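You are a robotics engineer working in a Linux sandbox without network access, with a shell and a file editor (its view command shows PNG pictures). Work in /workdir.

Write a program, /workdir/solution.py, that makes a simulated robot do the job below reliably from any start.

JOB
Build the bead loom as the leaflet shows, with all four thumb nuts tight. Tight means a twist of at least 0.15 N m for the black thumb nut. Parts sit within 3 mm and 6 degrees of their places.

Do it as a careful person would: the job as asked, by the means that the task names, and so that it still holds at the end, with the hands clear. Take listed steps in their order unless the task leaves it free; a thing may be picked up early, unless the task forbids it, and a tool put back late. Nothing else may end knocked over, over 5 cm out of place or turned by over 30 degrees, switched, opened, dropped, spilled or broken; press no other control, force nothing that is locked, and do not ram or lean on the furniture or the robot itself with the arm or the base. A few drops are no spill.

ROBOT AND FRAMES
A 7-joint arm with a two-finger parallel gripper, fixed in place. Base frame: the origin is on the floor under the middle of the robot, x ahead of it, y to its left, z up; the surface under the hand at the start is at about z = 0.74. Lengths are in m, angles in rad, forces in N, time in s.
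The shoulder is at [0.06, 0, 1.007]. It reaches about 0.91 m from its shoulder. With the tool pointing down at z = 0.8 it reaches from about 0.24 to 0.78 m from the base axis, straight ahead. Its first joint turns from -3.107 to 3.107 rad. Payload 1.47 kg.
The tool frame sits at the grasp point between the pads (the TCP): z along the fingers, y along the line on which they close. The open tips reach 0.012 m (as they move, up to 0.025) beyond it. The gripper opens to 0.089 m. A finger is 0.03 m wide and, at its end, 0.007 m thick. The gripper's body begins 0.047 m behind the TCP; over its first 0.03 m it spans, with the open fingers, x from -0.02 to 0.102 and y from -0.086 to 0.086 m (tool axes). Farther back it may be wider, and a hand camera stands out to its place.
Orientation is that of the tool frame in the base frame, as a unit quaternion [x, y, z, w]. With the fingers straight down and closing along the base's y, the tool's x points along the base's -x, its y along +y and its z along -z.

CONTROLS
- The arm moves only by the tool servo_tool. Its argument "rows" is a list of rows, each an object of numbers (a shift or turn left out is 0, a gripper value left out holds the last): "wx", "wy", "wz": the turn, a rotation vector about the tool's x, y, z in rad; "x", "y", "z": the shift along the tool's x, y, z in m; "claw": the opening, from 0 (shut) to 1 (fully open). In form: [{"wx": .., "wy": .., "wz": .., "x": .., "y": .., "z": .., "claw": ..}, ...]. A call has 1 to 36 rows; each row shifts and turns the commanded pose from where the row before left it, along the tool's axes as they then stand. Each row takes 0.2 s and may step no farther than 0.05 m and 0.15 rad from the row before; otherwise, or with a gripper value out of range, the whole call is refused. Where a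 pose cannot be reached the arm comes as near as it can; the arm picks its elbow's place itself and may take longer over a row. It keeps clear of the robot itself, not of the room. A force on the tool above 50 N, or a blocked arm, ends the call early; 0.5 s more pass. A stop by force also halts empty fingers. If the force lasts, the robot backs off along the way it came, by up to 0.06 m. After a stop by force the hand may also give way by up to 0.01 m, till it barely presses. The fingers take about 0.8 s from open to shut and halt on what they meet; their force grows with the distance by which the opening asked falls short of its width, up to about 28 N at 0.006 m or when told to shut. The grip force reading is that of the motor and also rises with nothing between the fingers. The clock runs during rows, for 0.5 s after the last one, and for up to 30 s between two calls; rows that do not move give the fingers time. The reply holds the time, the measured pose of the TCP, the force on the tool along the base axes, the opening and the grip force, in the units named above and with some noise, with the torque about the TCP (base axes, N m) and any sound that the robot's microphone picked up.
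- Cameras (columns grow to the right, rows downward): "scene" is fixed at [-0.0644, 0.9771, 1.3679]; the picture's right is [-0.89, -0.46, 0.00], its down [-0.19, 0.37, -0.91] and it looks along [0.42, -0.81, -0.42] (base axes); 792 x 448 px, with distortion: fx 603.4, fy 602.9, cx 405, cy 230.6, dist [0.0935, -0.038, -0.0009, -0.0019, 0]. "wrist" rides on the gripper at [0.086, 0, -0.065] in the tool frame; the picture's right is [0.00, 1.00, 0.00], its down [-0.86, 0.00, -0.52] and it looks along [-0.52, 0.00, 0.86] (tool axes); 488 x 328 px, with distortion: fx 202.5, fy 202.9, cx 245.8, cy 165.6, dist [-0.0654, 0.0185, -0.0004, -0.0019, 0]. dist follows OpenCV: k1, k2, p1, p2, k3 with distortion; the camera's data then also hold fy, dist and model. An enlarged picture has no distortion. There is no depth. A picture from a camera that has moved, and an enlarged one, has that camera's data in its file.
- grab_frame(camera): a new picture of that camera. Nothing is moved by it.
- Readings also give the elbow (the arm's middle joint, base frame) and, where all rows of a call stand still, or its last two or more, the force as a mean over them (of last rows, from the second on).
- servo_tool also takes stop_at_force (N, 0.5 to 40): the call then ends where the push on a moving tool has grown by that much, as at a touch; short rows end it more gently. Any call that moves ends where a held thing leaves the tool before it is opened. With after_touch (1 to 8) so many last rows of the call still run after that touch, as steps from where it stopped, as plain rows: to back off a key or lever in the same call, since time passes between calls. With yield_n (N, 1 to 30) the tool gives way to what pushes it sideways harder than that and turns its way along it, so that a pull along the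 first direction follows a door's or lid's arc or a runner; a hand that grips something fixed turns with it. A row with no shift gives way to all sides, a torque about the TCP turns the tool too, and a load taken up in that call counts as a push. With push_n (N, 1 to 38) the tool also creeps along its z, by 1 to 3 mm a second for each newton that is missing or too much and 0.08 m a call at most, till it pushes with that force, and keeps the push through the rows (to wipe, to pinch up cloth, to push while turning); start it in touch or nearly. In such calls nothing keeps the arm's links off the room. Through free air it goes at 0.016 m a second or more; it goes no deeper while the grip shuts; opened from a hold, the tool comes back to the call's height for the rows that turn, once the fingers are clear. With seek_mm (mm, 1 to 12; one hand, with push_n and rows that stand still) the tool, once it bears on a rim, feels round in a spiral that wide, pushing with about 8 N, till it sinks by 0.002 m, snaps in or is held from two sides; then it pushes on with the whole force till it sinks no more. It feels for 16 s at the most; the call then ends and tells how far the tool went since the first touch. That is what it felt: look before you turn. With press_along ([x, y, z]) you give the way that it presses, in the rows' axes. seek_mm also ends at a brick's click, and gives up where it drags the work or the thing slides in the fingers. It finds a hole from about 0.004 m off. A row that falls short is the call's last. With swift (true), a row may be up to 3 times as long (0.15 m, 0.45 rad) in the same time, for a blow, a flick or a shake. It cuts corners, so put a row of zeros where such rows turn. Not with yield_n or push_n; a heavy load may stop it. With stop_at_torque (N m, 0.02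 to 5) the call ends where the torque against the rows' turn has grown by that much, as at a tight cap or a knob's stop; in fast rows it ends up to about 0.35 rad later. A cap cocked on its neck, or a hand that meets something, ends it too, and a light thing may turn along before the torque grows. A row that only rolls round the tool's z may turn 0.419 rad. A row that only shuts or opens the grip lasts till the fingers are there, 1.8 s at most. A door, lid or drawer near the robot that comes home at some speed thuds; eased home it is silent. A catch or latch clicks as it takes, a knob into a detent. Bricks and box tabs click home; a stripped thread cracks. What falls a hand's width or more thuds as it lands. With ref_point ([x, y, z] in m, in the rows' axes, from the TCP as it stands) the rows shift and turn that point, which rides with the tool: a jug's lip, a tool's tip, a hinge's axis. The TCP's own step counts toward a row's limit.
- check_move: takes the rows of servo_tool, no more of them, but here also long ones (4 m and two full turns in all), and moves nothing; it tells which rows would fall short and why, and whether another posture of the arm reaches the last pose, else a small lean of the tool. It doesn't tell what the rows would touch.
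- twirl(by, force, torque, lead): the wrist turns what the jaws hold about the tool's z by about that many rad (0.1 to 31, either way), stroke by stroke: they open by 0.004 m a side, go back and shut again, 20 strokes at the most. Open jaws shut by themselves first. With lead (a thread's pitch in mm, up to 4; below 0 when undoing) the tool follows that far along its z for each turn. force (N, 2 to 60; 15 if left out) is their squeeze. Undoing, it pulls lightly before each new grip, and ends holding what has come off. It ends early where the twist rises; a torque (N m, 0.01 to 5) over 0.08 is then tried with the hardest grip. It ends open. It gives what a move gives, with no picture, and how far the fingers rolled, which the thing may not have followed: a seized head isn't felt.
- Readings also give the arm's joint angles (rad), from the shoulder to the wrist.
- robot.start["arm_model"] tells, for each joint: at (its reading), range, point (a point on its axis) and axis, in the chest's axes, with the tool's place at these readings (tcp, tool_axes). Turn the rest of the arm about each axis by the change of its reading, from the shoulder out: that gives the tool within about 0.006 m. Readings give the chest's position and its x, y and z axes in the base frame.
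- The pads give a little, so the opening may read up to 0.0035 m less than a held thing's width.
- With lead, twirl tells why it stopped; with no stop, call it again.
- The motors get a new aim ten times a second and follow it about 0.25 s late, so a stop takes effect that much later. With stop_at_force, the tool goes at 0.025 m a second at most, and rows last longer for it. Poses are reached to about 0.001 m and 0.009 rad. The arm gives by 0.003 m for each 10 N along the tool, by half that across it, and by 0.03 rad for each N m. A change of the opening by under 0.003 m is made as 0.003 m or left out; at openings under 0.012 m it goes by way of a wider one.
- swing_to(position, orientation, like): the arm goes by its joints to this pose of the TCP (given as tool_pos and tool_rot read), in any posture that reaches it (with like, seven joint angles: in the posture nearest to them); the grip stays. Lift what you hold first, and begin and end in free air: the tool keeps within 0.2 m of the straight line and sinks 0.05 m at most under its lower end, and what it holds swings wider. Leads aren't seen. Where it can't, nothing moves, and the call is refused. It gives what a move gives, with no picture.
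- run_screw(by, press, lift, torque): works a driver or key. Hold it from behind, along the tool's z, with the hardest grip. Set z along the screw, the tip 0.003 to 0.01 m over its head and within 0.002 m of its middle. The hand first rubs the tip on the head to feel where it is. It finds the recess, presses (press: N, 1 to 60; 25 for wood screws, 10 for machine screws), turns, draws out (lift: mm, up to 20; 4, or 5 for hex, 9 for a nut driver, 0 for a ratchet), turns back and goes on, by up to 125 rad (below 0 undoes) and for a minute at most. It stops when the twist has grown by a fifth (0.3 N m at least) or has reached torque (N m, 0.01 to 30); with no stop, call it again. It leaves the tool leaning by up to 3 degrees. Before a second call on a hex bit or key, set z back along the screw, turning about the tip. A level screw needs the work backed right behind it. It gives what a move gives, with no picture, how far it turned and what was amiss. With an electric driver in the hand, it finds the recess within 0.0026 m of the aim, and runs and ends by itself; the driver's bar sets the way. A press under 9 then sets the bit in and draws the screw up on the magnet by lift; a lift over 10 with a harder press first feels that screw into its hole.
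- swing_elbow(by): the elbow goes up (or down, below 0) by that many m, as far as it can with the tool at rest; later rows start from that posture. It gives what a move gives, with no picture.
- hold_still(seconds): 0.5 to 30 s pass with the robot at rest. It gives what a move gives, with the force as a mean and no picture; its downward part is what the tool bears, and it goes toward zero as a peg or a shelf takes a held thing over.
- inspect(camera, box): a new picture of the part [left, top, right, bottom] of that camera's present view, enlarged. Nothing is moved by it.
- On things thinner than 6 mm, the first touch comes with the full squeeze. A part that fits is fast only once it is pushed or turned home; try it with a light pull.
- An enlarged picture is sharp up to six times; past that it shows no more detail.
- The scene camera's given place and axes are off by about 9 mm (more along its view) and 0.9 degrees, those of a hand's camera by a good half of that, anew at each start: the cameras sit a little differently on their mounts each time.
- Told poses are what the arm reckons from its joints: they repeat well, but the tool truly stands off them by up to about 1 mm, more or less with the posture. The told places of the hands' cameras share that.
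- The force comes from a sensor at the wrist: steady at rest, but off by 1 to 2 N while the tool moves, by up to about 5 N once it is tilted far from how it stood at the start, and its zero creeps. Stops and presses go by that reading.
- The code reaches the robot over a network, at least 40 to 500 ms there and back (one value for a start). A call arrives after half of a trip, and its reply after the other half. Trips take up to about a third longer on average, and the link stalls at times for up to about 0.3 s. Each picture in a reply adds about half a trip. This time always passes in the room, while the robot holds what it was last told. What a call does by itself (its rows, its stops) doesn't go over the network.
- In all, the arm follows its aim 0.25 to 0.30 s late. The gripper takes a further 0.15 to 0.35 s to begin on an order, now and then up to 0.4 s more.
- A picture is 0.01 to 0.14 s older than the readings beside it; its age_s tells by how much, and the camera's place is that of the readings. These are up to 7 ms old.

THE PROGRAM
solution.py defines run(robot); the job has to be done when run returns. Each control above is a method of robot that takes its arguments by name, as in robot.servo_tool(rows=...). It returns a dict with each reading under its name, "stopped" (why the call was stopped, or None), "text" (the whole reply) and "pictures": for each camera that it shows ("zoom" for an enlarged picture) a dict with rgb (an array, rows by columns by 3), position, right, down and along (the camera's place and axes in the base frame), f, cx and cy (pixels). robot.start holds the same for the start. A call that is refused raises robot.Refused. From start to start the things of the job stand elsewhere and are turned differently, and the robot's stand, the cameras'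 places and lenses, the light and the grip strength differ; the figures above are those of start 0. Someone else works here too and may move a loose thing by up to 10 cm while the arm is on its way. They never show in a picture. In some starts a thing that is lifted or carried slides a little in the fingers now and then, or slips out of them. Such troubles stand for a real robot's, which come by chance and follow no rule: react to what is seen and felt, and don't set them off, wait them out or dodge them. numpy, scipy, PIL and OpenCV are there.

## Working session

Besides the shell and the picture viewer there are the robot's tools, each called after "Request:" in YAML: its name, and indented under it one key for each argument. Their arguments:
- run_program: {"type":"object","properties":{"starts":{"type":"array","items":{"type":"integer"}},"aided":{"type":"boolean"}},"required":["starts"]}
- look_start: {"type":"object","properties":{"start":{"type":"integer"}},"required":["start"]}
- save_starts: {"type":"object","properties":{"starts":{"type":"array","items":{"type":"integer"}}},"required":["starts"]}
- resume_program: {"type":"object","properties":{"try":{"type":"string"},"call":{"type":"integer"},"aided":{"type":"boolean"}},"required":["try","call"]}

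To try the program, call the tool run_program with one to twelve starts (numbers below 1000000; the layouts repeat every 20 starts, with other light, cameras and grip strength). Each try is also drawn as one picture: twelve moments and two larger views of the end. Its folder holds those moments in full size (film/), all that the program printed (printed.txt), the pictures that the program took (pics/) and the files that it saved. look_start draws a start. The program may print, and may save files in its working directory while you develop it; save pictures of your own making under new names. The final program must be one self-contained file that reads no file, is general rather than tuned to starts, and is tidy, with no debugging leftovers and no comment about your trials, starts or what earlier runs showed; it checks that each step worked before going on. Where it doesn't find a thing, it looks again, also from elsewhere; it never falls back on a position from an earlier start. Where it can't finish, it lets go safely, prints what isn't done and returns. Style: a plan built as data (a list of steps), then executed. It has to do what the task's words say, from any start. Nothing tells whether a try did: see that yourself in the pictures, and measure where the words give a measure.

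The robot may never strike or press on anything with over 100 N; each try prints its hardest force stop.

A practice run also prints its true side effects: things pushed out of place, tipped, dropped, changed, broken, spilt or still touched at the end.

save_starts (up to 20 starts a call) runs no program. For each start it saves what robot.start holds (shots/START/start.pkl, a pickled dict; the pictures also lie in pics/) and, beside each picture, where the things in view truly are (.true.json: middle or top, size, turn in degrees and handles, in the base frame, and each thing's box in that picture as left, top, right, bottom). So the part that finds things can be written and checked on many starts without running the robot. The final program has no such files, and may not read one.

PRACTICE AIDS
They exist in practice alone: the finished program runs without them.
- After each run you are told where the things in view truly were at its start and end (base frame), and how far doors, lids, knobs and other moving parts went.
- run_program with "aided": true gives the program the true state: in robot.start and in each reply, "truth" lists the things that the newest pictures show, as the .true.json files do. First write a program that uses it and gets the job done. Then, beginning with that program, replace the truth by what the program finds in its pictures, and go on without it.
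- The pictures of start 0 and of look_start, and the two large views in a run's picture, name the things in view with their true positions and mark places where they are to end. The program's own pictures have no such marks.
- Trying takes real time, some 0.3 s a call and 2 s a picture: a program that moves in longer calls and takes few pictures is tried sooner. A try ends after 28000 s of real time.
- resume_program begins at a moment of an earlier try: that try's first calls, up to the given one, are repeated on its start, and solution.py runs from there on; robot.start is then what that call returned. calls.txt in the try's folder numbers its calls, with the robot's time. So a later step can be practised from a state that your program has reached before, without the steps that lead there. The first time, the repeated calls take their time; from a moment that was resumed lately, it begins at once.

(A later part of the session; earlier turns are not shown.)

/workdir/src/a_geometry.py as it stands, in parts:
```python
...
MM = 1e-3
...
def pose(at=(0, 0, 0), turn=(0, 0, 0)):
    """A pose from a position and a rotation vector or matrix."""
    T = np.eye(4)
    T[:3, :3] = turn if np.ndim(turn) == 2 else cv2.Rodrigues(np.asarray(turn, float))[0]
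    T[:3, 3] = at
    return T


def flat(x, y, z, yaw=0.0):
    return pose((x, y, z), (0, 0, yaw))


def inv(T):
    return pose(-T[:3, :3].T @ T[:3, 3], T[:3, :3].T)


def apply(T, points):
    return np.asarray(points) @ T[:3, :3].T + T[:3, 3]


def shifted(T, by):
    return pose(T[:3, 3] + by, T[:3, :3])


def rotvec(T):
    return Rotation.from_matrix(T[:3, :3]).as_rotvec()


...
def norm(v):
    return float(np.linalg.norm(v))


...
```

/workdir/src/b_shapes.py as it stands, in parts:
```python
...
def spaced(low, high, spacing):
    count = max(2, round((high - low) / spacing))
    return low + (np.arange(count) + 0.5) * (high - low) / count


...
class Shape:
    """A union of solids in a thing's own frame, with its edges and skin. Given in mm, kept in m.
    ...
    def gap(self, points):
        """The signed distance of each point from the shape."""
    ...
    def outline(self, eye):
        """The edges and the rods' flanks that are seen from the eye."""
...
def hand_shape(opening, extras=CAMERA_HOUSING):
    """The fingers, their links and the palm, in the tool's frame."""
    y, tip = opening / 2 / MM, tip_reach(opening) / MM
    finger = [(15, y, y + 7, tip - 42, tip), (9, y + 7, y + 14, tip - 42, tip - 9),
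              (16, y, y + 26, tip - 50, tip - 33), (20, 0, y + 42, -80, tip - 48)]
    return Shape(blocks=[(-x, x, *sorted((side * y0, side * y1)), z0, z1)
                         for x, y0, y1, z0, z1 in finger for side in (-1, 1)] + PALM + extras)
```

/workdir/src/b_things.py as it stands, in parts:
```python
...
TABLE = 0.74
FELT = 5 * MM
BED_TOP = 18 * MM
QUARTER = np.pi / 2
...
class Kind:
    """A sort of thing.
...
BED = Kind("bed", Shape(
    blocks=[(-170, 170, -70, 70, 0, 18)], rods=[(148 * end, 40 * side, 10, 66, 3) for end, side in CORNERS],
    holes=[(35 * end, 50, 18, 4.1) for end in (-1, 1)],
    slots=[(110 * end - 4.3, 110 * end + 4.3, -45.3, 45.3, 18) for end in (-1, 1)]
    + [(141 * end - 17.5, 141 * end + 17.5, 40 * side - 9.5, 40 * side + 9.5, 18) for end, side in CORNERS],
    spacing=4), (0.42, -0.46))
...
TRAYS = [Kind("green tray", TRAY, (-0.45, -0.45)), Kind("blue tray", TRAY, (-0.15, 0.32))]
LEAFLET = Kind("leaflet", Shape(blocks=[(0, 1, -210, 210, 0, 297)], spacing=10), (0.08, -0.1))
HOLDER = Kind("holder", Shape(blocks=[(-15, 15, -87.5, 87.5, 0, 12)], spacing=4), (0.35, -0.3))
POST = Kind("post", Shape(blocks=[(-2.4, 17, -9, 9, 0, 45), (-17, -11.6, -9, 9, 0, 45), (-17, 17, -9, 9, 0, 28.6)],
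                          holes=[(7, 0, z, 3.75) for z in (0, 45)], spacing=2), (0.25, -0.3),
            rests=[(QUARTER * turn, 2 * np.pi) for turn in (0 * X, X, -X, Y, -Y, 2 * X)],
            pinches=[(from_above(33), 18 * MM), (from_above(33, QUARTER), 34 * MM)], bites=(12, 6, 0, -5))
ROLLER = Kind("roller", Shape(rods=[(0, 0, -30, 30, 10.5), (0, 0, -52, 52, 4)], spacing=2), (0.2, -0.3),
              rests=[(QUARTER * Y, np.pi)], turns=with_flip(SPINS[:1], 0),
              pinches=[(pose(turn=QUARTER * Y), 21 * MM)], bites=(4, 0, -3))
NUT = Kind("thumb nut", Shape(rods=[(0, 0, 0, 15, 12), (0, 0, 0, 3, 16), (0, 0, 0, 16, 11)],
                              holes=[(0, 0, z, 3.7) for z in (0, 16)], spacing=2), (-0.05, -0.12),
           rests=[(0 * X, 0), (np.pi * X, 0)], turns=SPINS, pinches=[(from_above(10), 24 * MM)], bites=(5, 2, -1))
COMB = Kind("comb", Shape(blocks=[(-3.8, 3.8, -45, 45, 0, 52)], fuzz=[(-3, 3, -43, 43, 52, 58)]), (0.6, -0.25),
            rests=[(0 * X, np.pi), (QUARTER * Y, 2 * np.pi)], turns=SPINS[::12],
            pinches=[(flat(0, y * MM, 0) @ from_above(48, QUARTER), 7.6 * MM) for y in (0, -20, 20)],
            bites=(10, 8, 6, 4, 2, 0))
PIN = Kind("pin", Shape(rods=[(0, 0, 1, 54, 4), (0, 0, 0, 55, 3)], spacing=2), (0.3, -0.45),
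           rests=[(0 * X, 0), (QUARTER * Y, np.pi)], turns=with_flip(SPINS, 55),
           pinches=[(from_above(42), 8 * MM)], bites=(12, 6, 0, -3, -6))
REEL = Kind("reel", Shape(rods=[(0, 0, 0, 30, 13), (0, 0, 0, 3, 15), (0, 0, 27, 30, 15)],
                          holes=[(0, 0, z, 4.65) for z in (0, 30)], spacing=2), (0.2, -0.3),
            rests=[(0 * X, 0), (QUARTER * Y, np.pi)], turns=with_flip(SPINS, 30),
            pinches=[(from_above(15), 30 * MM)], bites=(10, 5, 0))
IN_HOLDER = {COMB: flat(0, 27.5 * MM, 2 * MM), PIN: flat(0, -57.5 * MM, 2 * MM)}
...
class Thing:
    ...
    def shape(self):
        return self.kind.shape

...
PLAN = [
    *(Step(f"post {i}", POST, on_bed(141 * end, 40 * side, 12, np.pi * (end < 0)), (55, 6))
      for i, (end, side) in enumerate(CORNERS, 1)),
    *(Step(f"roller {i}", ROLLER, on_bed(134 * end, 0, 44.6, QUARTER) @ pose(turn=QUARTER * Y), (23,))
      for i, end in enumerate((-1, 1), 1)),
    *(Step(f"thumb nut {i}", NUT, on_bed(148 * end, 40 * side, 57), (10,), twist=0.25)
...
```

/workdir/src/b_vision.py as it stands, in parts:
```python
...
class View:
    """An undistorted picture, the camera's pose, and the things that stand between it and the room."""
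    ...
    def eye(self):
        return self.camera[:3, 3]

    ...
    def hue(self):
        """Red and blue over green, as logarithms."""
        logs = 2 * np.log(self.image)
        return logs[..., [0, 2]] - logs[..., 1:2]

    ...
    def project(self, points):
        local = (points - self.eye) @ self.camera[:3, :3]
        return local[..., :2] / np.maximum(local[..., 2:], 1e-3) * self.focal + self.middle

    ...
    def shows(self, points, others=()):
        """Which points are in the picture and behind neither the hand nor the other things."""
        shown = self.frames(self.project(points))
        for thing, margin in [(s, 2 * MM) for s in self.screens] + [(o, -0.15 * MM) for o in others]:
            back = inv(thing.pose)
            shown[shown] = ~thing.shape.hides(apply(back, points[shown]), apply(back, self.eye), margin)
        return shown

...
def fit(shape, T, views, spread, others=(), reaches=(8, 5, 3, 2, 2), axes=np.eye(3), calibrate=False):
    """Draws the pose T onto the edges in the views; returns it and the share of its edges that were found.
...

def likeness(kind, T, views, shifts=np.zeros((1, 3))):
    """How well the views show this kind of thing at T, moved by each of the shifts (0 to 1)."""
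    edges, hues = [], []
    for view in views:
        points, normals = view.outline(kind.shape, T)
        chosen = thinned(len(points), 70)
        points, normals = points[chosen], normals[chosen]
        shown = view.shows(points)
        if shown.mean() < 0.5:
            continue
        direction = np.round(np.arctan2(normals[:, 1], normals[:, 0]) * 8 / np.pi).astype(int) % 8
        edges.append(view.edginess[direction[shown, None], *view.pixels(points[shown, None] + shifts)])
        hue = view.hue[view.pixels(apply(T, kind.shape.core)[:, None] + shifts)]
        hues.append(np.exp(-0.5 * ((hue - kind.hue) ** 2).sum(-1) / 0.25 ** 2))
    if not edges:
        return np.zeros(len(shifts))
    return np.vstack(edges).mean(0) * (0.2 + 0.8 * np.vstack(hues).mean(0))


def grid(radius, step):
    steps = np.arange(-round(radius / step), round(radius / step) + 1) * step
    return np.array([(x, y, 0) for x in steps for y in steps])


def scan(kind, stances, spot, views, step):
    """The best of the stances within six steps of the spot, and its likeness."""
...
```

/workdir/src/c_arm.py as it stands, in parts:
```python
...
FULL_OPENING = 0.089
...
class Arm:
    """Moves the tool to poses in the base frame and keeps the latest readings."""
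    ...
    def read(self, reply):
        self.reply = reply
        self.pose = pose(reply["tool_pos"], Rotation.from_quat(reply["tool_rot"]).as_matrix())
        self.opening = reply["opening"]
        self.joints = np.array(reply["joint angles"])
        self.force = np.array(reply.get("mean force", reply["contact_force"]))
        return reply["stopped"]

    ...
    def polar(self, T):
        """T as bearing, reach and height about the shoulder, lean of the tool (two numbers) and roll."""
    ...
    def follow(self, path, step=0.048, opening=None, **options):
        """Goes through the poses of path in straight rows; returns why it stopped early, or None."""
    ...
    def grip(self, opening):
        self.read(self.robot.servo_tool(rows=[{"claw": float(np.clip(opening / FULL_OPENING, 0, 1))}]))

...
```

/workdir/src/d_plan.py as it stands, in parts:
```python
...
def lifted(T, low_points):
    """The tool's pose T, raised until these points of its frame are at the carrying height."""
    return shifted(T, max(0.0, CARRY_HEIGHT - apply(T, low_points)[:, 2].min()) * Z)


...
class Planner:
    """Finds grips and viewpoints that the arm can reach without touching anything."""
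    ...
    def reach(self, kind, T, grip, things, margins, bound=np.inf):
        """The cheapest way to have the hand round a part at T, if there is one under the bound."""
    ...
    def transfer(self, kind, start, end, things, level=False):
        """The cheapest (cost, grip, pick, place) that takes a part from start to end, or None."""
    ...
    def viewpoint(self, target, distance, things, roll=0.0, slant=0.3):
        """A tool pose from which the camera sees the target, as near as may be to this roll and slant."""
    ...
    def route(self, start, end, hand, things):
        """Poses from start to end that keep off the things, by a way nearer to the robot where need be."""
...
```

```bash
cd /workdir; cat > src/e_scene.py <<'EOF'


# ---------------------------------------------------------------- what stands where

ON_TABLE = (0.01, 0.01, 0.8 * MM, 0.003, 0.003, 0.1)
CERTAIN = 0.40


class Unfinished(Exception):
    """The job cannot go on."""


def best_scan(kind, stances, spots, views, step):
    return max((scan(kind, stances, spot, views, step) for spot in spots), key=lambda found: found[0])


def turned(T, angles):
    """T moved to the origin and turned about the vertical by each angle."""
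    return [flat(0, 0, 0, angle) @ pose(turn=T[:3, :3]) for angle in angles]


def nearest_views(views, point, count):
    seeing = [view for view in views if view.shows(np.array([point, point + 0.03 * Z])).all()]
    return sorted(seeing, key=lambda view: norm(view.eye - point) / view.focal)[:count]


class Scene:
    """The bed, the fixtures and the parts, as last seen."""

    def __init__(self):
        self.bed = self.leaflet = None
        self.trays, self.holders, self.parts = [], [], []
        self.mount = np.eye(4)

    def things(self, *apart_from):
        known = [self.bed, self.leaflet, *self.trays, *self.holders, *self.parts]
        return [thing for thing in known if thing is not None and thing not in apart_from]

    def around(self, point, *apart_from):
        return [t for t in self.things(*apart_from) if norm((t.middle - point)[:2]) < t.shape.radius + 0.1]

    def loose(self, kind):
        return [part for part in self.parts if part.kind is kind and part.step is None]

    def set_bed(self, T):
        for part in self.parts:
            if part.step:
                part.pose = T @ inv(self.bed.pose) @ part.pose
        self.bed.pose = T

    def on_floor(self, point):
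        """The place under this point on the table, a tray or the bed."""
        for thing, height in [(self.bed, BED_TOP)] + [(tray, FELT) for tray in self.trays]:
            if np.all(abs(apply(inv(thing.pose), point)[:2]) < thing.shape.blocks[0, :2, 1]):
                return np.r_[point[:2], thing.pose[2, 3] + height]
        return np.r_[point[:2], self.bed.pose[2, 3]]

    def frame(self):
        """Midway between the trays, with x away from the robot."""
        a, b = (tray.pose[:3, 3] for tray in self.trays)
        away = np.cross(Z, b - a)
        away *= np.sign(away @ (a + b))
        return flat(*(a + b) / 2, np.arctan2(away[1], away[0]))

    def sketch(self, view):
        """Finds the bed, the trays and the leaflet roughly in one wide view; tells whether all were clear."""
        spots = [spot + TABLE * Z for spot in grid(1.0, 0.12) if 0.25 < norm(spot) < 0.85 and spot[0] > -0.2]
        score, T = best_scan(BED, BED.stances(0.007), spots, [view], 0.01)
        self.bed, scores = Thing(BED, T), [score - 0.15]
        spots = [spot for spot in spots if 0.15 < norm(spot - T[:3, 3]) < 0.5]
        found = [best_scan(kind, kind.stances(0.014), spots, [view], 0.01) for kind in TRAYS]
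        self.trays = [Thing(kind, T) for kind, (_, T) in zip(TRAYS, found)]
        behind = self.frame() @ pose(0.2 * X, np.pi / 6 * Y)
        found.append(best_scan(LEAFLET, turned(behind, np.arange(-7, 8) * 0.04), behind[:3, 3] + grid(0.08, 0.08),
                               [view], 0.007))
        self.leaflet = Thing(LEAFLET, found[-1][1])
        return min(scores + [score for score, _ in found]) > 0.25

    def calibrate(self, views):
        """Fits the bed and the hand camera's place on its mount to views from many sides."""
        best = 0.0, None, None
        for guess in sorted(grid(0.02, 0.02), key=norm):
            for view in views:
                view.camera = view.told @ pose(turn=guess)
            close = nearest_views(views, self.bed.middle, 4)
            T = self.bed.pose
            for step, swing in ((0.012, 0.05), (0.003, 0.015)):
                _, T = scan(BED, turned(T, np.arange(-4, 5) * swing), T[:3, 3], close, step)
            T, share = fit(BED.shape, T, views, ON_TABLE, reaches=(14, 10, 8, 5, 3, 2, 2), calibrate=True)
            best = max(best, (share, T, inv(views[0].told) @ views[0].camera), key=lambda entry: entry[0])
            if share > 0.62:
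                break
        share, T, self.mount = best
        if share < 0.5:
            return False
        for view in views:
            view.camera = view.told @ self.mount
        holes = Shape(holes=BED.shape.holes / MM, rods=[(0, 0, 0, 1, 1)])
        T = max((T, T @ flat(0, 0, 0, np.pi)), key=lambda T: fit(holes, T, views, [1e-6] * 6, reaches=(3,))[1])
        self.leaflet.pose = shifted(self.leaflet.pose, T[:3, 3] - self.bed.pose[:3, 3])
        self.bed.pose = T
        return True

    def refine(self, thing, views, steps, spread=ON_TABLE):
        for step in steps:
            angles = np.arange(-4, 5) * 1.5 * step / thing.shape.radius
            score, thing.pose = scan(thing.kind, turned(thing.pose, angles), thing.pose[:3, 3], views, step)
        thing.pose, share = fit(thing.shape, thing.pose, views, spread, reaches=(5, 3, 3))
        note("refine", thing.kind.name, score, share)  #dev

    def find_fixtures(self, views):
        self.refine(self.leaflet, views, (0.005,), (0.01, 0.01, 1e-4, 1e-3, 1e-3, 0.03))
        for tray in self.trays:
            close = nearest_views(views, tray.middle, 3)
            tray.pose[2, 3] = self.bed.pose[2, 3]
            self.refine(tray, close, (0.015, 0.004), (0.01, 0.01, 1e-4, 1e-3, 1e-3, 0.03))
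            spots = [self.on_floor(spot) for spot in apply(tray.pose, grid(0.1, 0.05) * (1, 0.5, 0))]
            ways = turned(tray.pose, [turn + slip for turn in (0, QUARTER) for slip in (-0.04, 0, 0.04)])
            holder = Thing(HOLDER, best_scan(HOLDER, ways, spots, close, 0.004)[1])
            self.refine(holder, nearest_views(views, holder.middle, 3) or close, (0.002,))
            self.holders.append(holder)
            self.fill(holder, views)

    def fill(self, holder, views):
        """Finds the comb and the pin that stand in a holder."""
        ways = []
        for T in (holder.pose, holder.pose @ flat(0, 0, 0, np.pi)):
            ways.append([self.examine(kind, T @ place, views) for kind, place in IN_HOLDER.items()])
        note("fill", [[round(s, 2) for s, _ in way] for way in ways])  #dev
        for score, part in max(ways, key=lambda way: sum(score for score, _ in way)):
            if score > CERTAIN / 2:
                self.parts.append(part)

    def examine(self, kind, T, views, *apart_from):
        """Fits a part at rest near T; returns how sure that is, and the part."""
        middle = apply(T, kind.shape.middle)
        views = nearest_views(views, middle, 4)
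        others = [thing for thing in self.around(middle, *apart_from) if thing not in self.trays]
        T, share = fit(kind.shape, T, views, (5 * MM, 5 * MM, 0.8 * MM, 0.003, 0.003, 0.2), others, (8, 5, 3, 2))
        part = Thing(kind, T)
        if kind is REEL:
            flank = apply(T, kind.shape.skin[abs(kind.shape.skin[:, 2] - 0.015) < 0.009])
            hues = [view.hue[view.pixels(flank[view.shows(flank, [part])])][:, 0] for view in views]
            part.redness = np.median(np.concatenate(hues + [[0.3]]))
        return share * likeness(kind, T, views, others=others)[0], part

    def detect(self, kind, views, spots, count, rests=slice(1)):
        """Adds up to count new parts of this kind that rest near the spots; returns them."""
        stances, guesses, added = kind.stances(3 * MM, rests), [], []
        for spot in map(self.on_floor, spots):
            close = nearest_views(views, spot, 2)
            if close:
                guesses.append(scan(kind, stances, spot, close, 3 * MM))
        guesses.sort(key=lambda guess: -guess[0])
        examined = [self.examine(kind, T, views) for score, T in guesses[:4 * count + 8] if score > 0.35]
        note("detect", kind.name, np.round(sorted([s for s, _ in examined])[::-1], 2))  #dev
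        for score, part in sorted(examined, key=lambda entry: -entry[0]):
            inside = apply(part.pose, kind.shape.core)
            free = all(t.shape.gap(apply(inv(t.pose), inside)).min() > 0 for t in self.around(part.middle))
            if score > CERTAIN and free and len(added) < count:
                added.append(part)
                self.parts.append(part)
        return added

    def work_area(self, spacing):
        """Spots all over the trays and the table between them."""
        half = norm((self.trays[0].pose - self.trays[1].pose)[:3, 3]) / 2 + 0.13
        return apply(self.frame(), [(x, y, 0) for x in spaced(-0.2, 0.2, spacing) for y in spaced(-half, half, spacing)])
EOF
python - <<'EOF'
s=open('/workdir/src/b_vision.py').read()
s=s.replace("def likeness(kind, T, views, shifts=np.zeros((1, 3))):","def likeness(kind, T, views, shifts=np.zeros((1, 3)), others=()):")
s=s.replace('''        shown = view.shows(points)
        if shown.mean() < 0.5:''','''        shown = view.shows(points, others)
        if shown.mean() < 0.4:''')
open('/workdir/src/b_vision.py','w').write(s)
EOF
cat > src/f_job.py <<'EOF'


# ---------------------------------------------------------------- the job

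BED_VIEWS = [(-0.3, -1.9, 0.25), (0.2, -1.3, 0.65), (0.0, 0.0, -0.25), (-0.2, 1.3, 0.65), (0.3, 1.9, 0.25)]
IN_HAND = (3 * MM, 1.5 * MM, 1.5 * MM, 0.01, 0.08, 0.01)


class Job:
    def __init__(self, robot):
        self.robot = robot
        self.arm = Arm(robot)
        self.planner = Planner(self.arm)
        self.scene = Scene()
        self.lens = View(robot.start["pictures"]["wrist"])
        self.lens.camera = inv(self.arm.pose) @ self.lens.told

    # ------------------------------------------------------------ looking

    def snap(self, points=None, zoom=1.55):
        """A picture by the hand's camera: enlarged round these points, or of the part above the fingers."""
        size = self.lens.size
        middle = size * (0.5, 0.0)
        if points is not None:
            pixels = self.lens.project(apply(inv(self.arm.pose), points))
            middle = (pixels.min(0) + pixels.max(0)) / 2
            zoom = np.clip(min(size / (np.ptp(pixels, axis=0) + 30)), 1, zoom)
        corner = np.clip(middle - size / zoom / 2, 0, size - size / zoom)
        reply = self.robot.inspect(camera="wrist", box=[*map(float, corner), *map(float, corner + size / zoom)])
        fingers = Thing(Kind("hand", hand_shape(self.arm.opening, []), ()), self.arm.pose)
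        return View(reply["pictures"]["zoom"], self.scene.mount, [fingers])

    def overview(self):
        height, width = self.robot.start["pictures"]["scene"]["rgb"].shape[:2]
        return View(self.robot.inspect(camera="scene", box=[0, 0, width, height])["pictures"]["zoom"])

    def look_at(self, target, roll=0.0, slant=0.15, distance=0.29):
        T = self.planner.viewpoint(target, distance, self.scene.things(), roll, slant)
        if T is None:
            note("no viewpoint", target, roll, slant)  #dev
            return []
        self.travel(T, FULL_OPENING)
        return [self.snap()]

    def survey(self):
        scene = self.scene
        if not scene.sketch(self.overview()):
            raise Unfinished("the bed, the trays or the leaflet cannot be made out")
        frame = scene.frame()
        away, left = frame[:3, 0], frame[:3, 1]
        first, second = sorted(scene.trays, key=lambda tray: -tray.middle @ left)
        self.arm.swing(self.planner.viewpoint(first.middle + 0.05 * away, 0.29, scene.things(), 0.0, 0.15))
        views = [self.snap()] + self.look_at(first.middle - 0.06 * away)
        views += self.look_at(frame[:3, 3] - 0.09 * away + 0.09 * left)
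        for shift, roll, slant in BED_VIEWS:
            views += self.look_at(scene.bed.middle + 0.2 * shift * left - 0.03 * Z, roll, slant)
        views += self.look_at(frame[:3, 3] - 0.09 * away - 0.09 * left)
        views += self.look_at(second.middle - 0.06 * away) + self.look_at(second.middle + 0.05 * away)
        if not scene.calibrate(views):
            raise Unfinished("the bed cannot be measured")
        note("mount", scene.mount[:3, 3] / MM, rotvec(scene.mount) / MM, "bed", scene.bed.pose[:3, 3])  #dev
        scene.find_fixtures(views)
        area = scene.work_area(0.036)
        for kind in (NUT, REEL, POST, ROLLER):
            spots = [spot for spot in area if kind is not ROLLER or scene.on_floor(spot)[2] > TABLE + 3 * MM]
            scene.detect(kind, views, spots, sum(step.kind is kind for step in PLAN))
        show("survey", views, scene.things())  #dev
        compare(self)  #dev

    # ------------------------------------------------------------ moving

    def travel(self, T, opening=None):
        """Goes to T above everything that stands on the table."""
        hand = hand_shape(max(self.arm.opening, opening or 0))
        return self.arm.follow(self.planner.route(self.arm.aim, T, hand, [self.scene.leaflet]), opening=opening)

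    def lower(self, T, slow_at=(), force=4.0):
        """Goes straight to T, in short rows near the given heights above it; tells whether it touched something."""
        start = self.arm.aim
        drop = start[2, 3] - T[2, 3]
        heights = [drop]
        while heights[-1] > 0:
            near = any(-3.5 * MM < heights[-1] - height < 7 * MM for height in slow_at)
            heights.append(max(0.0, heights[-1] - (1.5 if near else 5) * MM))
        return self.arm.follow([shifted(T, height * Z) for height in heights[1:]], stop_at_force=force)

    def rise(self, low_points):
        return self.arm.follow([lifted(self.arm.aim, low_points)], step=0.02)

    # ------------------------------------------------------------ one step

    def choose(self, step):
        """The loose part that is the easiest to fit, and how to take it there."""
        scene, seat = self.scene, self.scene.bed.pose @ step.seat
        parts = sorted(scene.loose(step.kind), key=lambda part: norm(part.middle - seat[:3, 3]))
        if step.red is not None:
            parts = [(max if step.red else min)(parts, key=lambda part: part.redness)]
        best = None
        for part in parts:
            plan = self.planner.transfer(part.kind, part.pose, seat, scene.things(part), level=step.twist > 0)
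            if plan and (best is None or plan[0] < best[1][0] - 0.5):
                best = part, plan
            if best and best[1][0] < 2.5:
                break
        if best is None:
            raise Unfinished(f"no way to take a {step.kind.name}")
        return best

    def pick(self, part, grip, reach):
        arm, scene = self.arm, self.scene
        hand = hand_shape(reach.opening)
        self.travel(lifted(reach.pose @ grip.pose, hand.corners), reach.opening)
        view = self.snap(apply(part.pose, part.shape.skin), 3)
        score, seen = scene.examine(part.kind, reach.pose, [view], part)
        note("pick", round(score, 2), (seen.pose - reach.pose)[:3, 3] / MM, "lean", arm.polar(arm.pose)[3:], "red", seen.redness)  #dev
        show("pick", [view], [seen])  #dev
        if score < CERTAIN * 0.7:
            raise Unfinished("part not where it was")
        part.pose = seen.pose
        tool = part.pose @ grip.pose
        arm.follow([shifted(tool, (arm.aim[2, 3] - tool[2, 3] - 5 * MM) * Z)])
        touched = self.lower(tool)
        note("  down", touched, (arm.pose - tool)[:3, 3] / MM)  #dev
        arm.grip(0)
        note("  grip", arm.opening / MM, arm.reply["finger_force"], arm.force)  #dev
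        held = inv(arm.pose) @ part.pose
        stopped = self.rise(np.vstack([hand.corners, apply(held, part.shape.skin)]))
        note("  lift", stopped, arm.opening / MM, arm.force)  #dev
        return held

    def sight(self, part, held, step, turn):
        """Sees the bed and the held part in one picture; returns the part's pose in the hand."""
        arm, scene = self.arm, self.scene
        skin = apply(arm.pose @ held, part.shape.skin)
        view = self.snap(np.vstack([skin, skin - (skin[:, 2].min() - TABLE - BED_TOP) * Z]), 2.3)
        T, share = fit(part.shape, arm.pose @ held, [view], IN_HAND, (), (10, 6, 4, 3, 2), arm.pose[:3, :3])
        change = inv(arm.pose) @ T @ inv(held)
        part.pose = T
        mounted = [p for p in scene.parts if p.step or p is part]
        B, bed_share = fit(BED.shape, scene.bed.pose, [view], (3 * MM, 3 * MM, 0.8 * MM, 0.003, 0.003, 0.01), mounted,
                           (10, 6, 4, 3, 2))
        seat = scene.bed.pose @ step.seat  #dev
        note("  sight %.2f" % share, (inv(arm.pose) @ T - held)[:3, 3] / MM, np.degrees(rotvec(change)),  #dev
             "bed %.2f" % bed_share, arm.pose[:3, :3].T @ (B @ step.seat - seat)[:3, 3] / MM, np.degrees(rotvec(B @ inv(scene.bed.pose))))  #dev
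        scene.set_bed(B)
        show("sight", [view], [part, scene.bed], mounted)  #dev
        return inv(arm.pose) @ T

    def insert(self, part, held, step, reach):
        arm, scene = self.arm, self.scene
        turn = inv(scene.bed.pose @ step.seat) @ reach.pose
        goal = lambda: scene.bed.pose @ step.seat @ turn @ inv(held)
        low = np.vstack([hand_shape(arm.opening).corners, apply(held, part.shape.skin)])
        stopped = self.travel(lifted(goal(), low))
        note("  carry", stopped, arm.opening / MM, "roll", arm.polar(arm.pose)[5], "joints", arm.joints)  #dev
        if stopped:
            raise Unfinished("dropped")
        held = self.sight(part, held, step, turn)
        arm.follow([shifted(goal(), (arm.aim[2, 3] - goal()[2, 3] - 2 * MM) * Z), shifted(goal(), (step.rims[0] + 8) * MM * Z)], step=0.015)
        held = self.sight(part, held, step, turn)
        off = lambda: arm.pose[:3, :3].T @ (arm.pose @ held - goal() @ held)[:3, 3] / MM  #dev
        height = lambda: (arm.pose @ held - goal() @ held)[2, 3]
        arm.follow([shifted(goal(), (step.rims[0] + 5) * MM * Z)])
        note("  above", off())  #dev
        touched = self.lower(shifted(goal(), -6 * MM * Z), [(rim + 6) * MM for rim in (*step.rims, 0)])
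        note("  touch", off(), arm.force, touched)  #dev
        for _ in range(2):
            if height() > 1.5 * MM and not step.twist:
                down = (arm.pose[:3, :3].T @ -Z).tolist()
                before = height()
                arm.follow([arm.aim] * 3, push_n=10, seek_mm=3, press_along=down)
                note("  seek", off(), arm.force, arm.reply["text"][-330:])  #dev
                if height() > before - 1.5 * MM:
                    break
        if step.twist:
            for _ in range(5):
                arm.read(self.robot.twirl(by=31, force=15, torque=step.twist, lead=1.0))
                note("  twirl", off(), arm.joints[6], arm.reply["text"])  #dev
                if "tight" in arm.reply["text"] or "twist" in arm.reply["text"]:
                    break
            arm.aim = arm.pose
        arm.grip(reach.opening)
        part.pose, part.step = scene.bed.pose @ step.seat @ turn, step
        self.rise(hand_shape(reach.opening).corners - 0.02 * np.array([0, 0, -1]))
        view = self.snap(apply(part.pose, part.shape.skin), 3)
        T, share = fit(part.shape, part.pose, [view], [3 * MM] * 3 + [0.03] * 3, scene.things(part), (10, 6, 4, 3, 2))
        note("  result %.2f" % share, scene.bed.pose[:3, :3].T @ (T - part.pose)[:3, 3] / MM, np.degrees(rotvec(T @ inv(part.pose))))  #dev
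        show("result", [view], [Thing(part.kind, T)])  #dev

    def carry_out(self, step):
        note("==", step.name, self.arm.reply["time_s"])  #dev
        part, (_, grip, pick, place) = self.choose(step)
        held = self.pick(part, grip, pick)
        self.insert(part, held, step, place)


def run(robot):
    job = Job(robot)
    try:
        job.survey()
        for step in PLAN:
            job.carry_out(step)
    except Unfinished as reason:
        print(reason)
    finally:  #dev
        flush()  #dev
EOF
cat > dev/hooks.py <<'EOF'


# dev hooks
import time as _time
np.set_printoptions(precision=2, suppress=True, linewidth=200)
_LOG = open("log.txt", "w")
_IMS = []
def note(*a):
    print(*[np.round(x, 3) if isinstance(x, (float, np.floating)) else x for x in a], file=_LOG, flush=True)
def _overlay(v, bodies, others=()):
    im = v.rgb.copy()
    for b in bodies:
        P, n = v.outline(b.shape, b.pose); P = P[v.shows(P, [o for o in others if o is not b])]
        im[v.pixels(P)] = (0, 255, 255)
    return im
def show(tag, views, bodies, others=()):
    for v in views:
        _IMS.append(0)
        cv2.imwrite(f"v{len(_IMS):03d}_{tag}.jpg", _overlay(v, bodies, others)[..., ::-1], [cv2.IMWRITE_JPEG_QUALITY, 92])
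def compare(job):
    tr = job.robot.start.get("truth")
    note("found", {k.name: len(job.scene.loose(k)) for k in (POST, ROLLER, NUT, COMB, PIN, REEL)}, [round(p.redness, 2) for p in job.scene.loose(REEL)])
    if tr:
        note("errors", [round(min(norm((t.middle - x["centre"])[:2]) for t in job.scene.things()) / MM, 1) for x in tr])
def flush():
    _LOG.flush()
EOF
cat > build.sh <<'EOF'
#!/bin/bash
# build.sh [dev|final] [extra files]
cd /workdir
SRC="src/a_geometry.py src/b_shapes.py src/b_vision.py src/b_things.py src/c_arm.py src/d_plan.py src/e_scene.py src/f_job.py"
if [ "$1" = final ]; then cat $SRC | grep -v '#dev$' > solution.py; else shift; cat $SRC dev/hooks.py "$@" > solution.py; fi
python -c "compile(open('/workdir/solution.py').read(),'s','exec')" && wc -l solution.py
EOF
chmod +x build.sh; ./build.sh dev
```

```text
1141 solution.py
```

Request:
run_program:
  starts: [0,1,10,15]
  aided: true

```text
start 0: the program ran to its end; ended at 496 s after 144 calls; force stops 0; side effects: none; picture: runs/010_start0/film.png
truly, at the start (base frame, m): loom bed middle [0.526, -0.124, 0.773], turned -94.0 degrees; loom post middle [0.423, 0.25, 0.767], turned -90.0 degrees; loom post middle [0.366, 0.028, 0.762], turned -35.0 degrees; warp roller middle [0.484, 0.24, 0.755], turned -180.0 degrees; red warp comb middle [0.553, 0.225, 0.776], turned 0.0 degrees; reel pin middle [0.553, 0.14, 0.774], turned -90.0 degrees; red thread reel middle [0.426, 0.136, 0.76], turned -162.0 degrees; loom post middle [0.401, -0.415, 0.767], turned 170.0 degrees; loom post middle [0.415, -0.504, 0.767], turned -178.0 degrees; warp roller middle [0.485, -0.4, 0.755], turned -180.0 degrees; red warp comb middle [0.553, -0.415, 0.776], turned 0.0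 degrees; reel pin middle [0.553, -0.5, 0.774], turned -90.0 degrees; white thread reel middle [0.358, -0.263, 0.755], turned -91.0 degrees; black thumb nut middle [0.38, 0.281, 0.753], turned -104.0 degrees; black thumb nut middle [0.366, 0.168, 0.753], turned 136.0 degrees; black thumb nut middle [0.357, -0.466, 0.753], turned -163.0 degrees
truly, at the end (base frame, m): loom bed middle [0.524, -0.124, 0.773], turned -93.0 degrees; loom post middle [0.573, 0.014, 0.774], turned 87.0 degrees; loom post middle [0.493, 0.019, 0.774], turned 86.0 degrees; warp roller middle [0.534, 0.009, 0.785], turned 86.0 degrees; red warp comb middle [0.553, 0.225, 0.776], turned 0.0 degrees; reel pin middle [0.553, 0.14, 0.774], turned -90.0 degrees; red thread reel middle [0.426, 0.136, 0.76], turned -162.0 degrees; loom post middle [0.476, -0.263, 0.774], turned -93.0 degrees; loom post middle [0.556, -0.267, 0.774], turned -94.0 degrees; warp roller middle [0.517, -0.258, 0.785], turned -94.0 degrees; red warp comb middle [0.553, -0.415, 0.776], turned 0.0 degrees; reel pin middle [0.553, -0.5, 0.774], turned -90.0 degrees; white thread reel middle [0.358, -0.263, 0.755], turned -91.0 degrees; black thumb nut middle [0.411, 0.261, 0.753], turned -131.0 degrees; black thumb nut middle [0.493, 0.026, 0.805], turned 92.0 degrees; black thumb nut middle [0.357, -0.466, 0.753], turned -163.0 degrees
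dropped

start 1: the program ran to its end; ended at 79 s after 25 calls; force stops 0; side effects: none; picture: runs/010_start1/film.png
truly, at the start (base frame, m): loom bed middle [0.42, 0.319, 0.773], turned -38.0 degrees; loom post middle [0.11, 0.576, 0.767], turned -30.0 degrees; loom post middle [0.172, 0.497, 0.767], turned 135.0 degrees; warp roller middle [0.173, 0.583, 0.755], turned -135.0 degrees; red warp comb middle [0.232, 0.621, 0.776], turned 45.0 degrees; reel pin middle [0.292, 0.561, 0.774], turned -45.0 degrees; red thread reel middle [0.243, 0.511, 0.76], turned -45.0 degrees; loom post middle [0.571, 0.071, 0.767], turned -38.0 degrees; loom post middle [0.681, -0.002, 0.767], turned -107.0 degrees; warp roller middle [0.617, 0.113, 0.755], turned -128.0 degrees; red warp comb middle [0.671, 0.157, 0.776], turned 52.0 degrees; reel pin middle [0.738, 0.105, 0.774], turned -38.0 degrees; white thread reel middle [0.694, 0.066, 0.76], turned -80.0 degrees; black thumb nut middle [0.081, 0.537, 0.753], turned -165.0 degrees; black thumb nut middle [0.131, 0.456, 0.753], turned -45.0 degrees; black thumb nut middle [0.569, -0.017, 0.753], turned -8.0 degrees
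truly, at the end (base frame, m): loom bed middle [0.42, 0.319, 0.773], turned -38.0 degrees; loom post middle [0.11, 0.576, 0.767], turned -30.0 degrees; loom post middle [0.172, 0.497, 0.767], turned 135.0 degrees; warp roller middle [0.173, 0.583, 0.755], turned -135.0 degrees; red warp comb middle [0.232, 0.621, 0.776], turned 45.0 degrees; reel pin middle [0.292, 0.561, 0.774], turned -45.0 degrees; red thread reel middle [0.243, 0.511, 0.76], turned -45.0 degrees; loom post middle [0.571, 0.071, 0.767], turned -38.0 degrees; loom post middle [0.681, -0.002, 0.767], turned -107.0 degrees; warp roller middle [0.617, 0.113, 0.755], turned -128.0 degrees; red warp comb middle [0.671, 0.157, 0.776], turned 52.0 degrees; reel pin middle [0.738, 0.105, 0.774], turned -38.0 degrees; white thread reel middle [0.694, 0.066, 0.76], turned -80.0 degrees; black thumb nut middle [0.081, 0.537, 0.753], turned -165.0 degrees; black thumb nut middle [0.131, 0.456, 0.753], turned -45.0 degrees; black thumb nut middle [0.569, -0.017, 0.753], turned -8.0 degrees
part not where it was

start 10: the program ran to its end; ended at 500 s after 201 calls; force stops 0; side effects: none; picture: runs/010_start10/film.png
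truly, at the start (base frame, m): loom bed middle [0.504, -0.107, 0.773], turned 96.0 degrees; loom post middle [0.429, 0.259, 0.767], turned 92.0 degrees; loom post middle [0.418, 0.17, 0.767], turned 91.0 degrees; warp roller middle [0.478, 0.231, 0.755], turned -179.0 degrees; red warp comb middle [0.547, 0.217, 0.776], turned 1.0 degrees; reel pin middle [0.548, 0.132, 0.774], turned -89.0 degrees; red thread reel middle [0.484, 0.109, 0.76], turned 120.0 degrees; loom post middle [0.425, -0.399, 0.767], turned -97.0 degrees; loom post middle [0.364, -0.282, 0.762], turned -23.0 degrees; warp roller middle [0.484, -0.417, 0.755], turned 173.0 degrees; red warp comb middle [0.551, -0.44, 0.776], turned -7.0 degrees; reel pin middle [0.54, -0.524, 0.774], turned -97.0 degrees; white thread reel middle [0.42, -0.461, 0.76], turned -5.0 degrees; black thumb nut middle [0.38, 0.266, 0.753], turned 133.0 degrees; black thumb nut middle [0.375, 0.19, 0.753], turned 164.0 degrees; black thumb nut middle [0.354, -0.361, 0.753], turned -65.0 degrees
truly, at the end (base frame, m): loom bed middle [0.504, -0.113, 0.773], turned 96.0 degrees; loom post middle [0.449, 0.022, 0.774], turned 96.0 degrees; loom post middle [0.529, 0.031, 0.774], turned 96.0 degrees; warp roller middle [0.491, 0.019, 0.785], turned 96.0 degrees; red warp comb middle [0.548, 0.217, 0.776], turned 1.0 degrees; reel pin middle [0.548, 0.132, 0.774], turned -89.0 degrees; red thread reel middle [0.485, 0.109, 0.76], turned 120.0 degrees; loom post middle [0.479, -0.258, 0.774], turned -82.0 degrees; loom post middle [0.559, -0.25, 0.774], turned -84.0 degrees; warp roller middle [0.519, -0.246, 0.785], turned -84.0 degrees; red warp comb middle [0.551, -0.44, 0.776], turned -7.0 degrees; reel pin middle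 [0.54, -0.524, 0.774], turned -97.0 degrees; white thread reel middle [0.42, -0.461, 0.76], turned -5.0 degrees; black thumb nut middle [0.519, 0.109, 0.758], turned -167.0 degrees; black thumb nut middle [0.478, -0.243, 0.805], turned -22.0 degrees; black thumb nut middle [0.504, 0.044, 0.772], turned 93.0 degrees
part not where it was

start 15: the program ran to its end; ended at 622 s after 196 calls; force stops 0; side effects: none; picture: runs/010_start15/film.png
truly, at the start (base frame, m): loom bed middle [0.461, -0.022, 0.773], turned -95.0 degrees; loom post middle [0.421, 0.331, 0.767], turned 114.0 degrees; loom post middle [0.426, 0.271, 0.767], turned 86.0 degrees; warp roller middle [0.492, 0.326, 0.755], turned 176.0 degrees; red warp comb middle [0.559, 0.306, 0.776], turned -4.0 degrees; reel pin middle [0.553, 0.221, 0.774], turned -94.0 degrees; red thread reel middle [0.51, 0.23, 0.76], turned -115.0 degrees; loom post middle [0.422, -0.281, 0.767], turned 166.0 degrees; loom post middle [0.406, -0.406, 0.767], turned -141.0 degrees; warp roller middle [0.475, -0.302, 0.755], turned -180.0 degrees; red warp comb middle [0.544, -0.317, 0.776], turned 0.0 degrees; reel pin middle [0.544, -0.402, 0.774], turned -90.0 degrees; white thread reel middle [0.346, -0.411, 0.76], turned 99.0 degrees; black thumb nut middle [0.373, 0.344, 0.753], turned -94.0 degrees; black thumb nut middle [0.368, 0.275, 0.753], turned -94.0 degrees; black thumb nut middle [0.346, -0.265, 0.753], turned -58.0 degrees
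truly, at the end (base frame, m): loom bed middle [0.456, -0.008, 0.773], turned -94.0 degrees; loom post middle [0.507, 0.13, 0.774], turned 85.0 degrees; loom post middle [0.427, 0.136, 0.774], turned 85.0 degrees; warp roller middle [0.465, 0.126, 0.785], turned 86.0 degrees; red warp comb middle [0.559, 0.306, 0.776], turned -4.0 degrees; reel pin middle [0.553, 0.221, 0.774], turned -94.0 degrees; red thread reel middle [0.511, 0.23, 0.76], turned -115.0 degrees; loom post middle [0.406, -0.146, 0.774], turned -95.0 degrees; loom post middle [0.485, -0.152, 0.774], turned -94.0 degrees; warp roller middle [0.447, -0.142, 0.785], turned -94.0 degrees; red warp comb middle [0.544, -0.317, 0.776], turned 0.0 degrees; reel pin middle [0.545, -0.402, 0.774], turned -90.0 degrees; white thread reel middle [0.347, -0.411, 0.76], turned 99.0 degrees; black thumb nut middle [0.553, 0.123, 0.748], turned 143.0 degrees; black thumb nut middle [0.428, 0.143, 0.805], turned -101.0 degrees; black thumb nut middle [0.45, -0.193, 0.753], turned -72.0 degrees
part not where it was
```

```bash
cd /workdir; cut -c1-900 runs/010_start0/log.txt
```

```text
mount [ 1.01 -2.62 -7.61] [-2.7  -4.93 -7.83] bed [ 0.53 -0.12  0.74]
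refine leaflet 0.0 0.269
refine green tray 0.504 0.365
refine holder 0.667 0.923
fill [[np.float64(0.33), np.float64(0.3)], [np.float64(0.12), np.float64(0.11)]]
refine blue tray 0.607 0.398
refine holder 0.736 0.946
fill [[np.float64(0.27), np.float64(0.37)], [np.float64(0.09), np.float64(0.02)]]
detect thumb nut [0.66 0.66 0.64 0.58 0.58 0.55]
detect reel [0.69 0.4  0.24 0.17 0.17 0.17 0.17 0.17 0.17 0.16 0.15 0.15 0.14 0.11 0.11 0.1 ]
detect post [0.67 0.67 0.66 0.65 0.65 0.61 0.6  0.38 0.37 0.36 0.33 0.25 0.24 0.23 0.2  0.19 0.17 0.17 0.13 0.11 0.1  0.08 0.07 0.06]
detect roller [0.68 0.67 0.63 0.39 0.39 0.19 0.19 0.13 0.13 0.07 0.07 0.07 0.   0.   0.   0.  ]
found {'post': 4, 'roller': 2, 'thumb nut': 4, 'comb': 2, 'pin': 2, 'reel': 1} [np.float64(0.36)]
errors [0.3, 0.3, 0.6, 0.3, 8.5, 0.4, 0.3, 0.1, 0.2, 0.7, 0.8, 1.0, 157.8, 0.4, 0.4, 0.3]
== post 1 52.2
pick 0.72 [-0.86  0.52 -1.35] lean [ 0.  -0.   0.7] red 0.0
  down None [-0.18 -0.47 -0.32]
  grip 17.8 28.0 [-0.21  0.22 -0.04]
  lift None 17.8 [ 0.2  0.3 -0.5]
  carry None 17.8 roll -1.461 joints [ 2.37 -0.02 -2.32  2.31 -0.02  0.81 -1.44]
  sight 0.96 [-0.01 -0.07 -1.2 ] [ 0.22 -0.47  0.  ] bed 0.68 [-0.2   0.07 -0.37] [-0.05  0.01  0.  ]
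  sight 0.97 [ 0.09  0.03 -0.05] [ 0.11 -0.09  0.13] bed 0.81 [ 0.14 -0.15  0.05] [-0.03  0.05 -0.03]
  above [  1.09   0.2  -60.36]
  touch [-0.22  0.04 -4.77] [-0.1 -0.2 -0.1] stopped in row 20: the force on the tool changed by as much as was asked; the commanded pose now lies on the row's line, as far along as the tool got
  seek [-3.67 -2.19  0.17] [-1.41  0.32  7.02] allow a turn about the tool's z of: [4.538, -2.269]
the tool went since the first touch: [-0.0032, -0.0031, 0.0]
chest position: [0.0001, 0.0001, 1.0072]
chest axes: [[1.0, 0.0, 0.0], [0.0, 1.0, 0.0], [0.0, 0.0, 1.0]]
stopped in row 3: it sank and bears again, or is held from two sides; the commanded pose is now the measured one
  result 0.88 [ 4.79 -1.8  -2.11] [-0.87 -0.28  0.42]
== post 2 120.7
pick 0.81 [-0.19 -0.96 -1.04] lean [-0.    0.   -0.97] red 0.0
  down None [-0.22 -0.19 -0.38]
  grip 17.8 26.9 [-0.08  0.25 -0.07]
  lift None 17.8 [-0.2  0.  -0.3]
  carry None 17.8 roll 1.656 joints [ 2.56 -0.32 -2.48  2.   -0.24  0.9   1.83]
  sight 0.94 [ 0.06 -0.12 -0.89] [ 0.09 -0.43  0.05] bed 0.71 [ 2.07  1.63 -0.26] [ 0.04 -0.    0.35]
  sight 0.98 [0.15 0.64 0.15] [0.09 0.06 0.05] bed 0.77 [ 0.1   0.18 -0.05] [ 0.03 -0.04  0.05]
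  above [ -0.71   0.47 -59.76]
  touch [-0.43 -0.08  0.64] [0.  0.6 0.2] stopped in row 25: the force on the tool changed by as much as was asked; the commanded pose now lies on the row's line, as far along as the tool got
  result 0.90 [-0.98 -0.   -2.2 ] [0.06 0.26 0.67]
== post 3 157.6
pick 0.69 [ 0.05  0.87 -0.72] lean [ 0.   -0.    0.87] red 0.0
  down None [-0.51  0.42 -0.06]
  grip 33.9 28.0 [0.13 0.42 0.  ]
  lift None 33.9 [ 0.2  0.5 -0.5]
  carry None 33.9 roll -0.502 joints [ 1.68 -0.32 -2.19  2.08 -0.33  0.9  -0.26]
  sight 0.87 [-0.68  0.56  0.24] [-0.1   0.89  0.08] bed 0.74 [ 0.15 -0.54  0.21] [0.01 0.04 0.14]
  sight 0.84 [-0.49  0.27 -0.02] [-0.11 -0.11  0.05] bed 0.73 [-0.41  0.05  0.01] [-0.01 -0.01 -0.23]
  above [  0.1   -0.02 -59.45]
  touch [ -0.22   0.51 -53.45] [-0.3  0.5  0.3] stopped in row 6: the force on the tool changed by as much as was asked; the commanded pose now lies on the row's line, as far along as the tool got
  seek [-2.29 -0.42  1.86] [-0.32  0.64  4.61] ow a turn about the tool's z of: [3.491, -3.316]
the tool went since the first touch: [-0.0037, 0.0011, -0.0555]
chest position: [0.0001, 0.0001, 1.0072]
chest axes: [[1.0, 0.0, 0.0], [0.0, 1.0, 0.0], [0.0, 0.0, 1.0]]
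stopped in row 3: it sank and bears again, or is held from two sides; the commanded pose is now the measured one
  result 0.94 [-0.45 -1.92 -1.72] [-0.18  0.24  0.14]
== post 4 193.7
pick 0.77 [ 0.06  1.3  -0.69] lean [0.   0.   0.57] red 0.0
  down None [-0.07 -0.47 -0.3 ]
  grip 33.9 27.9 [ 0.01  0.22 -0.21]
  lift None 33.9 [-0.1  0.6 -0.6]
  carry None 33.9 roll -0.433 joints [ 1.9  -0.61 -2.23  1.74 -0.54  1.07 -0.08]
  sight 0.83 [-0.3   0.32 -0.62] [-0.14  0.79 -0.09] bed 0.71 [-0.75  0.18  0.16] [ 0.01 -0.02 -0.03]
  sight 0.86 [-0.27 -0.1   0.19] [ 0.02 -0.16 -0.03] bed 0.70 [ 0.14  0.21 -0.1 ] [-0.02 -0.01 -0.07]
  above [ -0.38   0.45 -59.5 ]
  touch [ -0.77   1.17 -53.49] [-0.3  0.4  0. ] stopped in row 6: the force on the tool changed by as much as was asked; the commanded pose now lies on the row's line, as far along as the tool got
  seek [-0.91 -0.37  1.02] [-0.73  0.61  2.55] low a turn about the tool's z of: [3.316, -3.316]
the tool went since the first touch: [-0.0013, 0.001, -0.0541]
chest position: [0.0001, 0.0001, 1.0072]
chest axes: [[1.0, 0.0, 0.0], [0.0, 1.0, 0.0], [0.0, 0.0, 1.0]]
stopped in row 3: it sank and bears again, or is held from two sides; the commanded pose is now the measured one
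  result 0.95 [-0.12 -0.37 -1.07] [-0.26  0.22  0.02]
== roller 1 227.3
pick 0.59 [-0.27  0.16 -0.23] lean [-0.    0.   -1.06] red 0.0
  down None [ 0.13 -0.53 -0.16]
  grip 20.6 28.4 [-0.17  0.57 -0.01]
  lift None 20.6 [ 0.2  0.4 -0.3]
  carry None 20.6 roll 0.072 joints [ 2.04 -0.36 -1.98  2.17 -0.45  0.87  0.4 ]
  sight 0.61 [-2.2  -0.07 -0.8 ] [-0.01 -4.63  0.11] bed 0.69 [ 0.13 -0.01  0.12] [ 0.01 -0.02 -0.05]
  sight 0.66 [ 0.6   0.61 -1.08] [ 0.   -0.38 -0.04] bed 0.68 [ 0.02  0.13 -0.22] [0.01 0.01 0.02]
  above [  3.01  -0.14 -27.97]
  touch [  2.37   0.21 -19.49] [-0.4  0.5  0.1] stopped in row 8: the force on the tool changed by as much as was asked; the commanded pose now lies on the row's line, as far along as the tool got
  seek [ 0.19  0.56 -0.01] [-1.22  0.17  4.92]  allow a turn about the tool's z of: [2.793, -3.84]
the tool went since the first touch: [-0.0002, 0.0, -0.0191]
chest position: [0.0001, 0.0001, 1.0072]
chest axes: [[1.0, 0.0, 0.0], [0.0, 1.0, 0.0], [0.0, 0.0, 1.0]]
stopped in row 3: it sank and bears again, or is held from two sides; the commanded pose is now the measured one
  result 0.84 [ 0.75  0.65 -2.03] [-0.02 -0.41  0.06]
== roller 2 259.6
pick 0.56 [-0.26  0.01 -0.37] lean [ 0.   -0.    0.81] red 0.0
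  down None [-0.39 -0.44  0.31]
  grip 20.6 27.8 [-0.02  0.6   0.11]
  lift None 20.6 [-0.1  0.6 -0.5]
  carry None 20.6 roll -0.454 joints [ 1.75 -0.52 -2.16  1.94 -0.53  0.96 -0.09]
  sight 0.55 [-1.93  0.14 -0.28] [ 0.01 -3.98 -0.15] bed 0.66 [ 0.05 -0.09  0.07] [-0.03 -0.    0.02]
  sight 0.70 [ 0.08  0.27 -1.19] [-0.01 -1.02  0.06] bed 0.71 [ 0.1  -0.11  0.12] [-0.01 -0.03  0.06]
  above [  2.82  -0.08 -28.59]
  touch [  2.2   -0.18 -19.61] [0.  0.4 0.9] stopped in row 8: the force on the tool changed by as much as was asked; the commanded pose now lies on the row's line, as far along as the tool got
  seek [-0.94  0.13 -0.12] [-0.97  0.92  4.4 ] ow a turn about the tool's z of: [3.491, -3.316]
the tool went since the first touch: [-0.0009, 0.0001, -0.0192]
chest position: [0.0001, 0.0001, 1.0072]
chest axes: [[1.0, 0.0, 0.0], [0.0, 1.0, 0.0], [0.0, 0.0, 1.0]]
stopped in row 3: it sank and bears again, or is held from two sides; the commanded pose is now the measured one
  result 0.76 [ 0.12  0.6  -1.07] [-0.04 -0.65 -0.57]
== thumb nut 1 291.6
pick 0.49 [-0.51  0.12  0.03] lean [-0.   -0.01 -0.03] red 0.0
  down None [ 0.87  0.01 -0.48]
  grip 24.1 27.9 [0.17 0.63 0.1 ]
  lift None 24.1 [ 0.   0.6 -0.6]
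  carry None 23.1 roll 0.112 joints [ 1.87 -0.2  -1.8   2.33 -0.28  0.79  0.33]
  sight 0.87 [-0.6   0.42  0.02] [ 0.07 -0.34 -0.  ] bed 0.61 [ 0.05  0.07 -0.24] [ 0.04  0.02 -0.18]
  sight 0.90 [ 0.26 -0.17  0.14] [-0.04  0.09 -0.  ] bed 0.66 [ 0.16  0.03 -0.09] [0.01 0.   0.1 ]
  above [ -0.54  -0.59 -14.75]
  touch [-0.2  -0.42 -5.46] [ 0.3  0.5 -0.1] stopped in row 9: the force on the tool changed by as much as was asked; the commanded pose now lies on the row's line, as far along as the tool got
  twirl [-0.85  1.22 -3.26] 2.779 time_s: 378.4
tool_pos: [0.4928, 0.0246, 0.8296]
tool_rot: [-0.31, 0.951, -0.001, 0.002]
contact_force: [0.1, 0.6, -0.1]
mean force: [0.17, 0.58, -0.04]
moment: [-0.1, 0.01, 0.0]
opening: 0.0353
finger_force: 0.1
joint angles: [2.119, -0.208, -2.063, 2.358, -0.286, 0.7, 2.779]
elbow: [0.144, -0.048, 1.2891]
chest position: [0.0001, 0.0001, 1.0072]
chest axes: [[1.0, 0.0, 0.0], [0.0, 1.0, 0.0], [0.0, 0.0, 1.0]]
fingers rolled: 18.151
strokes: 7
  twirl [-2.38  2.42 -1.29] 2.81 time_s: 439.3
tool_pos: [0.493, 0.0268, 0.8276]
tool_rot: [-0.307, 0.952, -0.008, 0.006]
contact_force: [-0.2, 0.5, 0.3]
mean force: [-0.11, 0.4, 0.26]
moment: [-0.08, -0.03, 0.0]
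opening: 0.0353
finger_force: 0.0
joint angles: [2.138, -0.206, -2.073, 2.365, -0.307, 0.684, 2.81]
elbow: [0.1442, -0.0469, 1.2892]
chest position: [0.0001, 0.0001, 1.0072]
chest axes: [[1.0, 0.0, 0.0], [0.0, 1.0, 0.0], [0.0, 0.0, 1.0]]
fingers rolled: 15.708
strokes: 6
  twirl [ 0.1  -2.61 -0.78] 0.246 time_s: 474.6
tool_pos: [0.4927, 0.0263, 0.8271]
tool_rot: [0.974, 0.225, 0.004, 0.005]
contact_force: [-0.2, 0.5, -0.2]
mean force: [-0.2, 0.73, -0.14]
moment: [-0.08, -0.03, 0.0]
opening: 0.0353
finger_force: 0.1
joint angles: [1.813, -0.684, -1.689, 2.306, -0.89, 0.955, 0.246]
elbow: [0.156, -0.1718, 1.2301]
chest position: [0.0001, 0.0001, 1.0072]
chest axes: [[1.0, 0.0, 0.0], [0.0, 1.0, 0.0], [0.0, 0.0, 1.0]]
fingers rolled: 4.294
strokes: 4
stopped: the twist at the wrist rose to the torque asked for
  result 0.72 [-2.26 -0.98 -0.54] [-0.11 -0.    0.01]
== thumb nut 2 477.8
pick 0.6 [-0.29 -0.63 -0.04] lean [-0.    0.   -0.85] red 0.0
  down None [ 0.03  0.54 -0.18]
  grip 24.1 27.6 [-0.31  0.6  -0.18]
  lift None 24.1 [-0.4  0.7 -0.4]
  carry stopped in row 5: the held thing left the tool; the commanded pose is now the measured one 0.0 roll -0.633 joints [ 2.31 -0.71 -1.62  2.23 -0.83  1.06 -0.03]
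```

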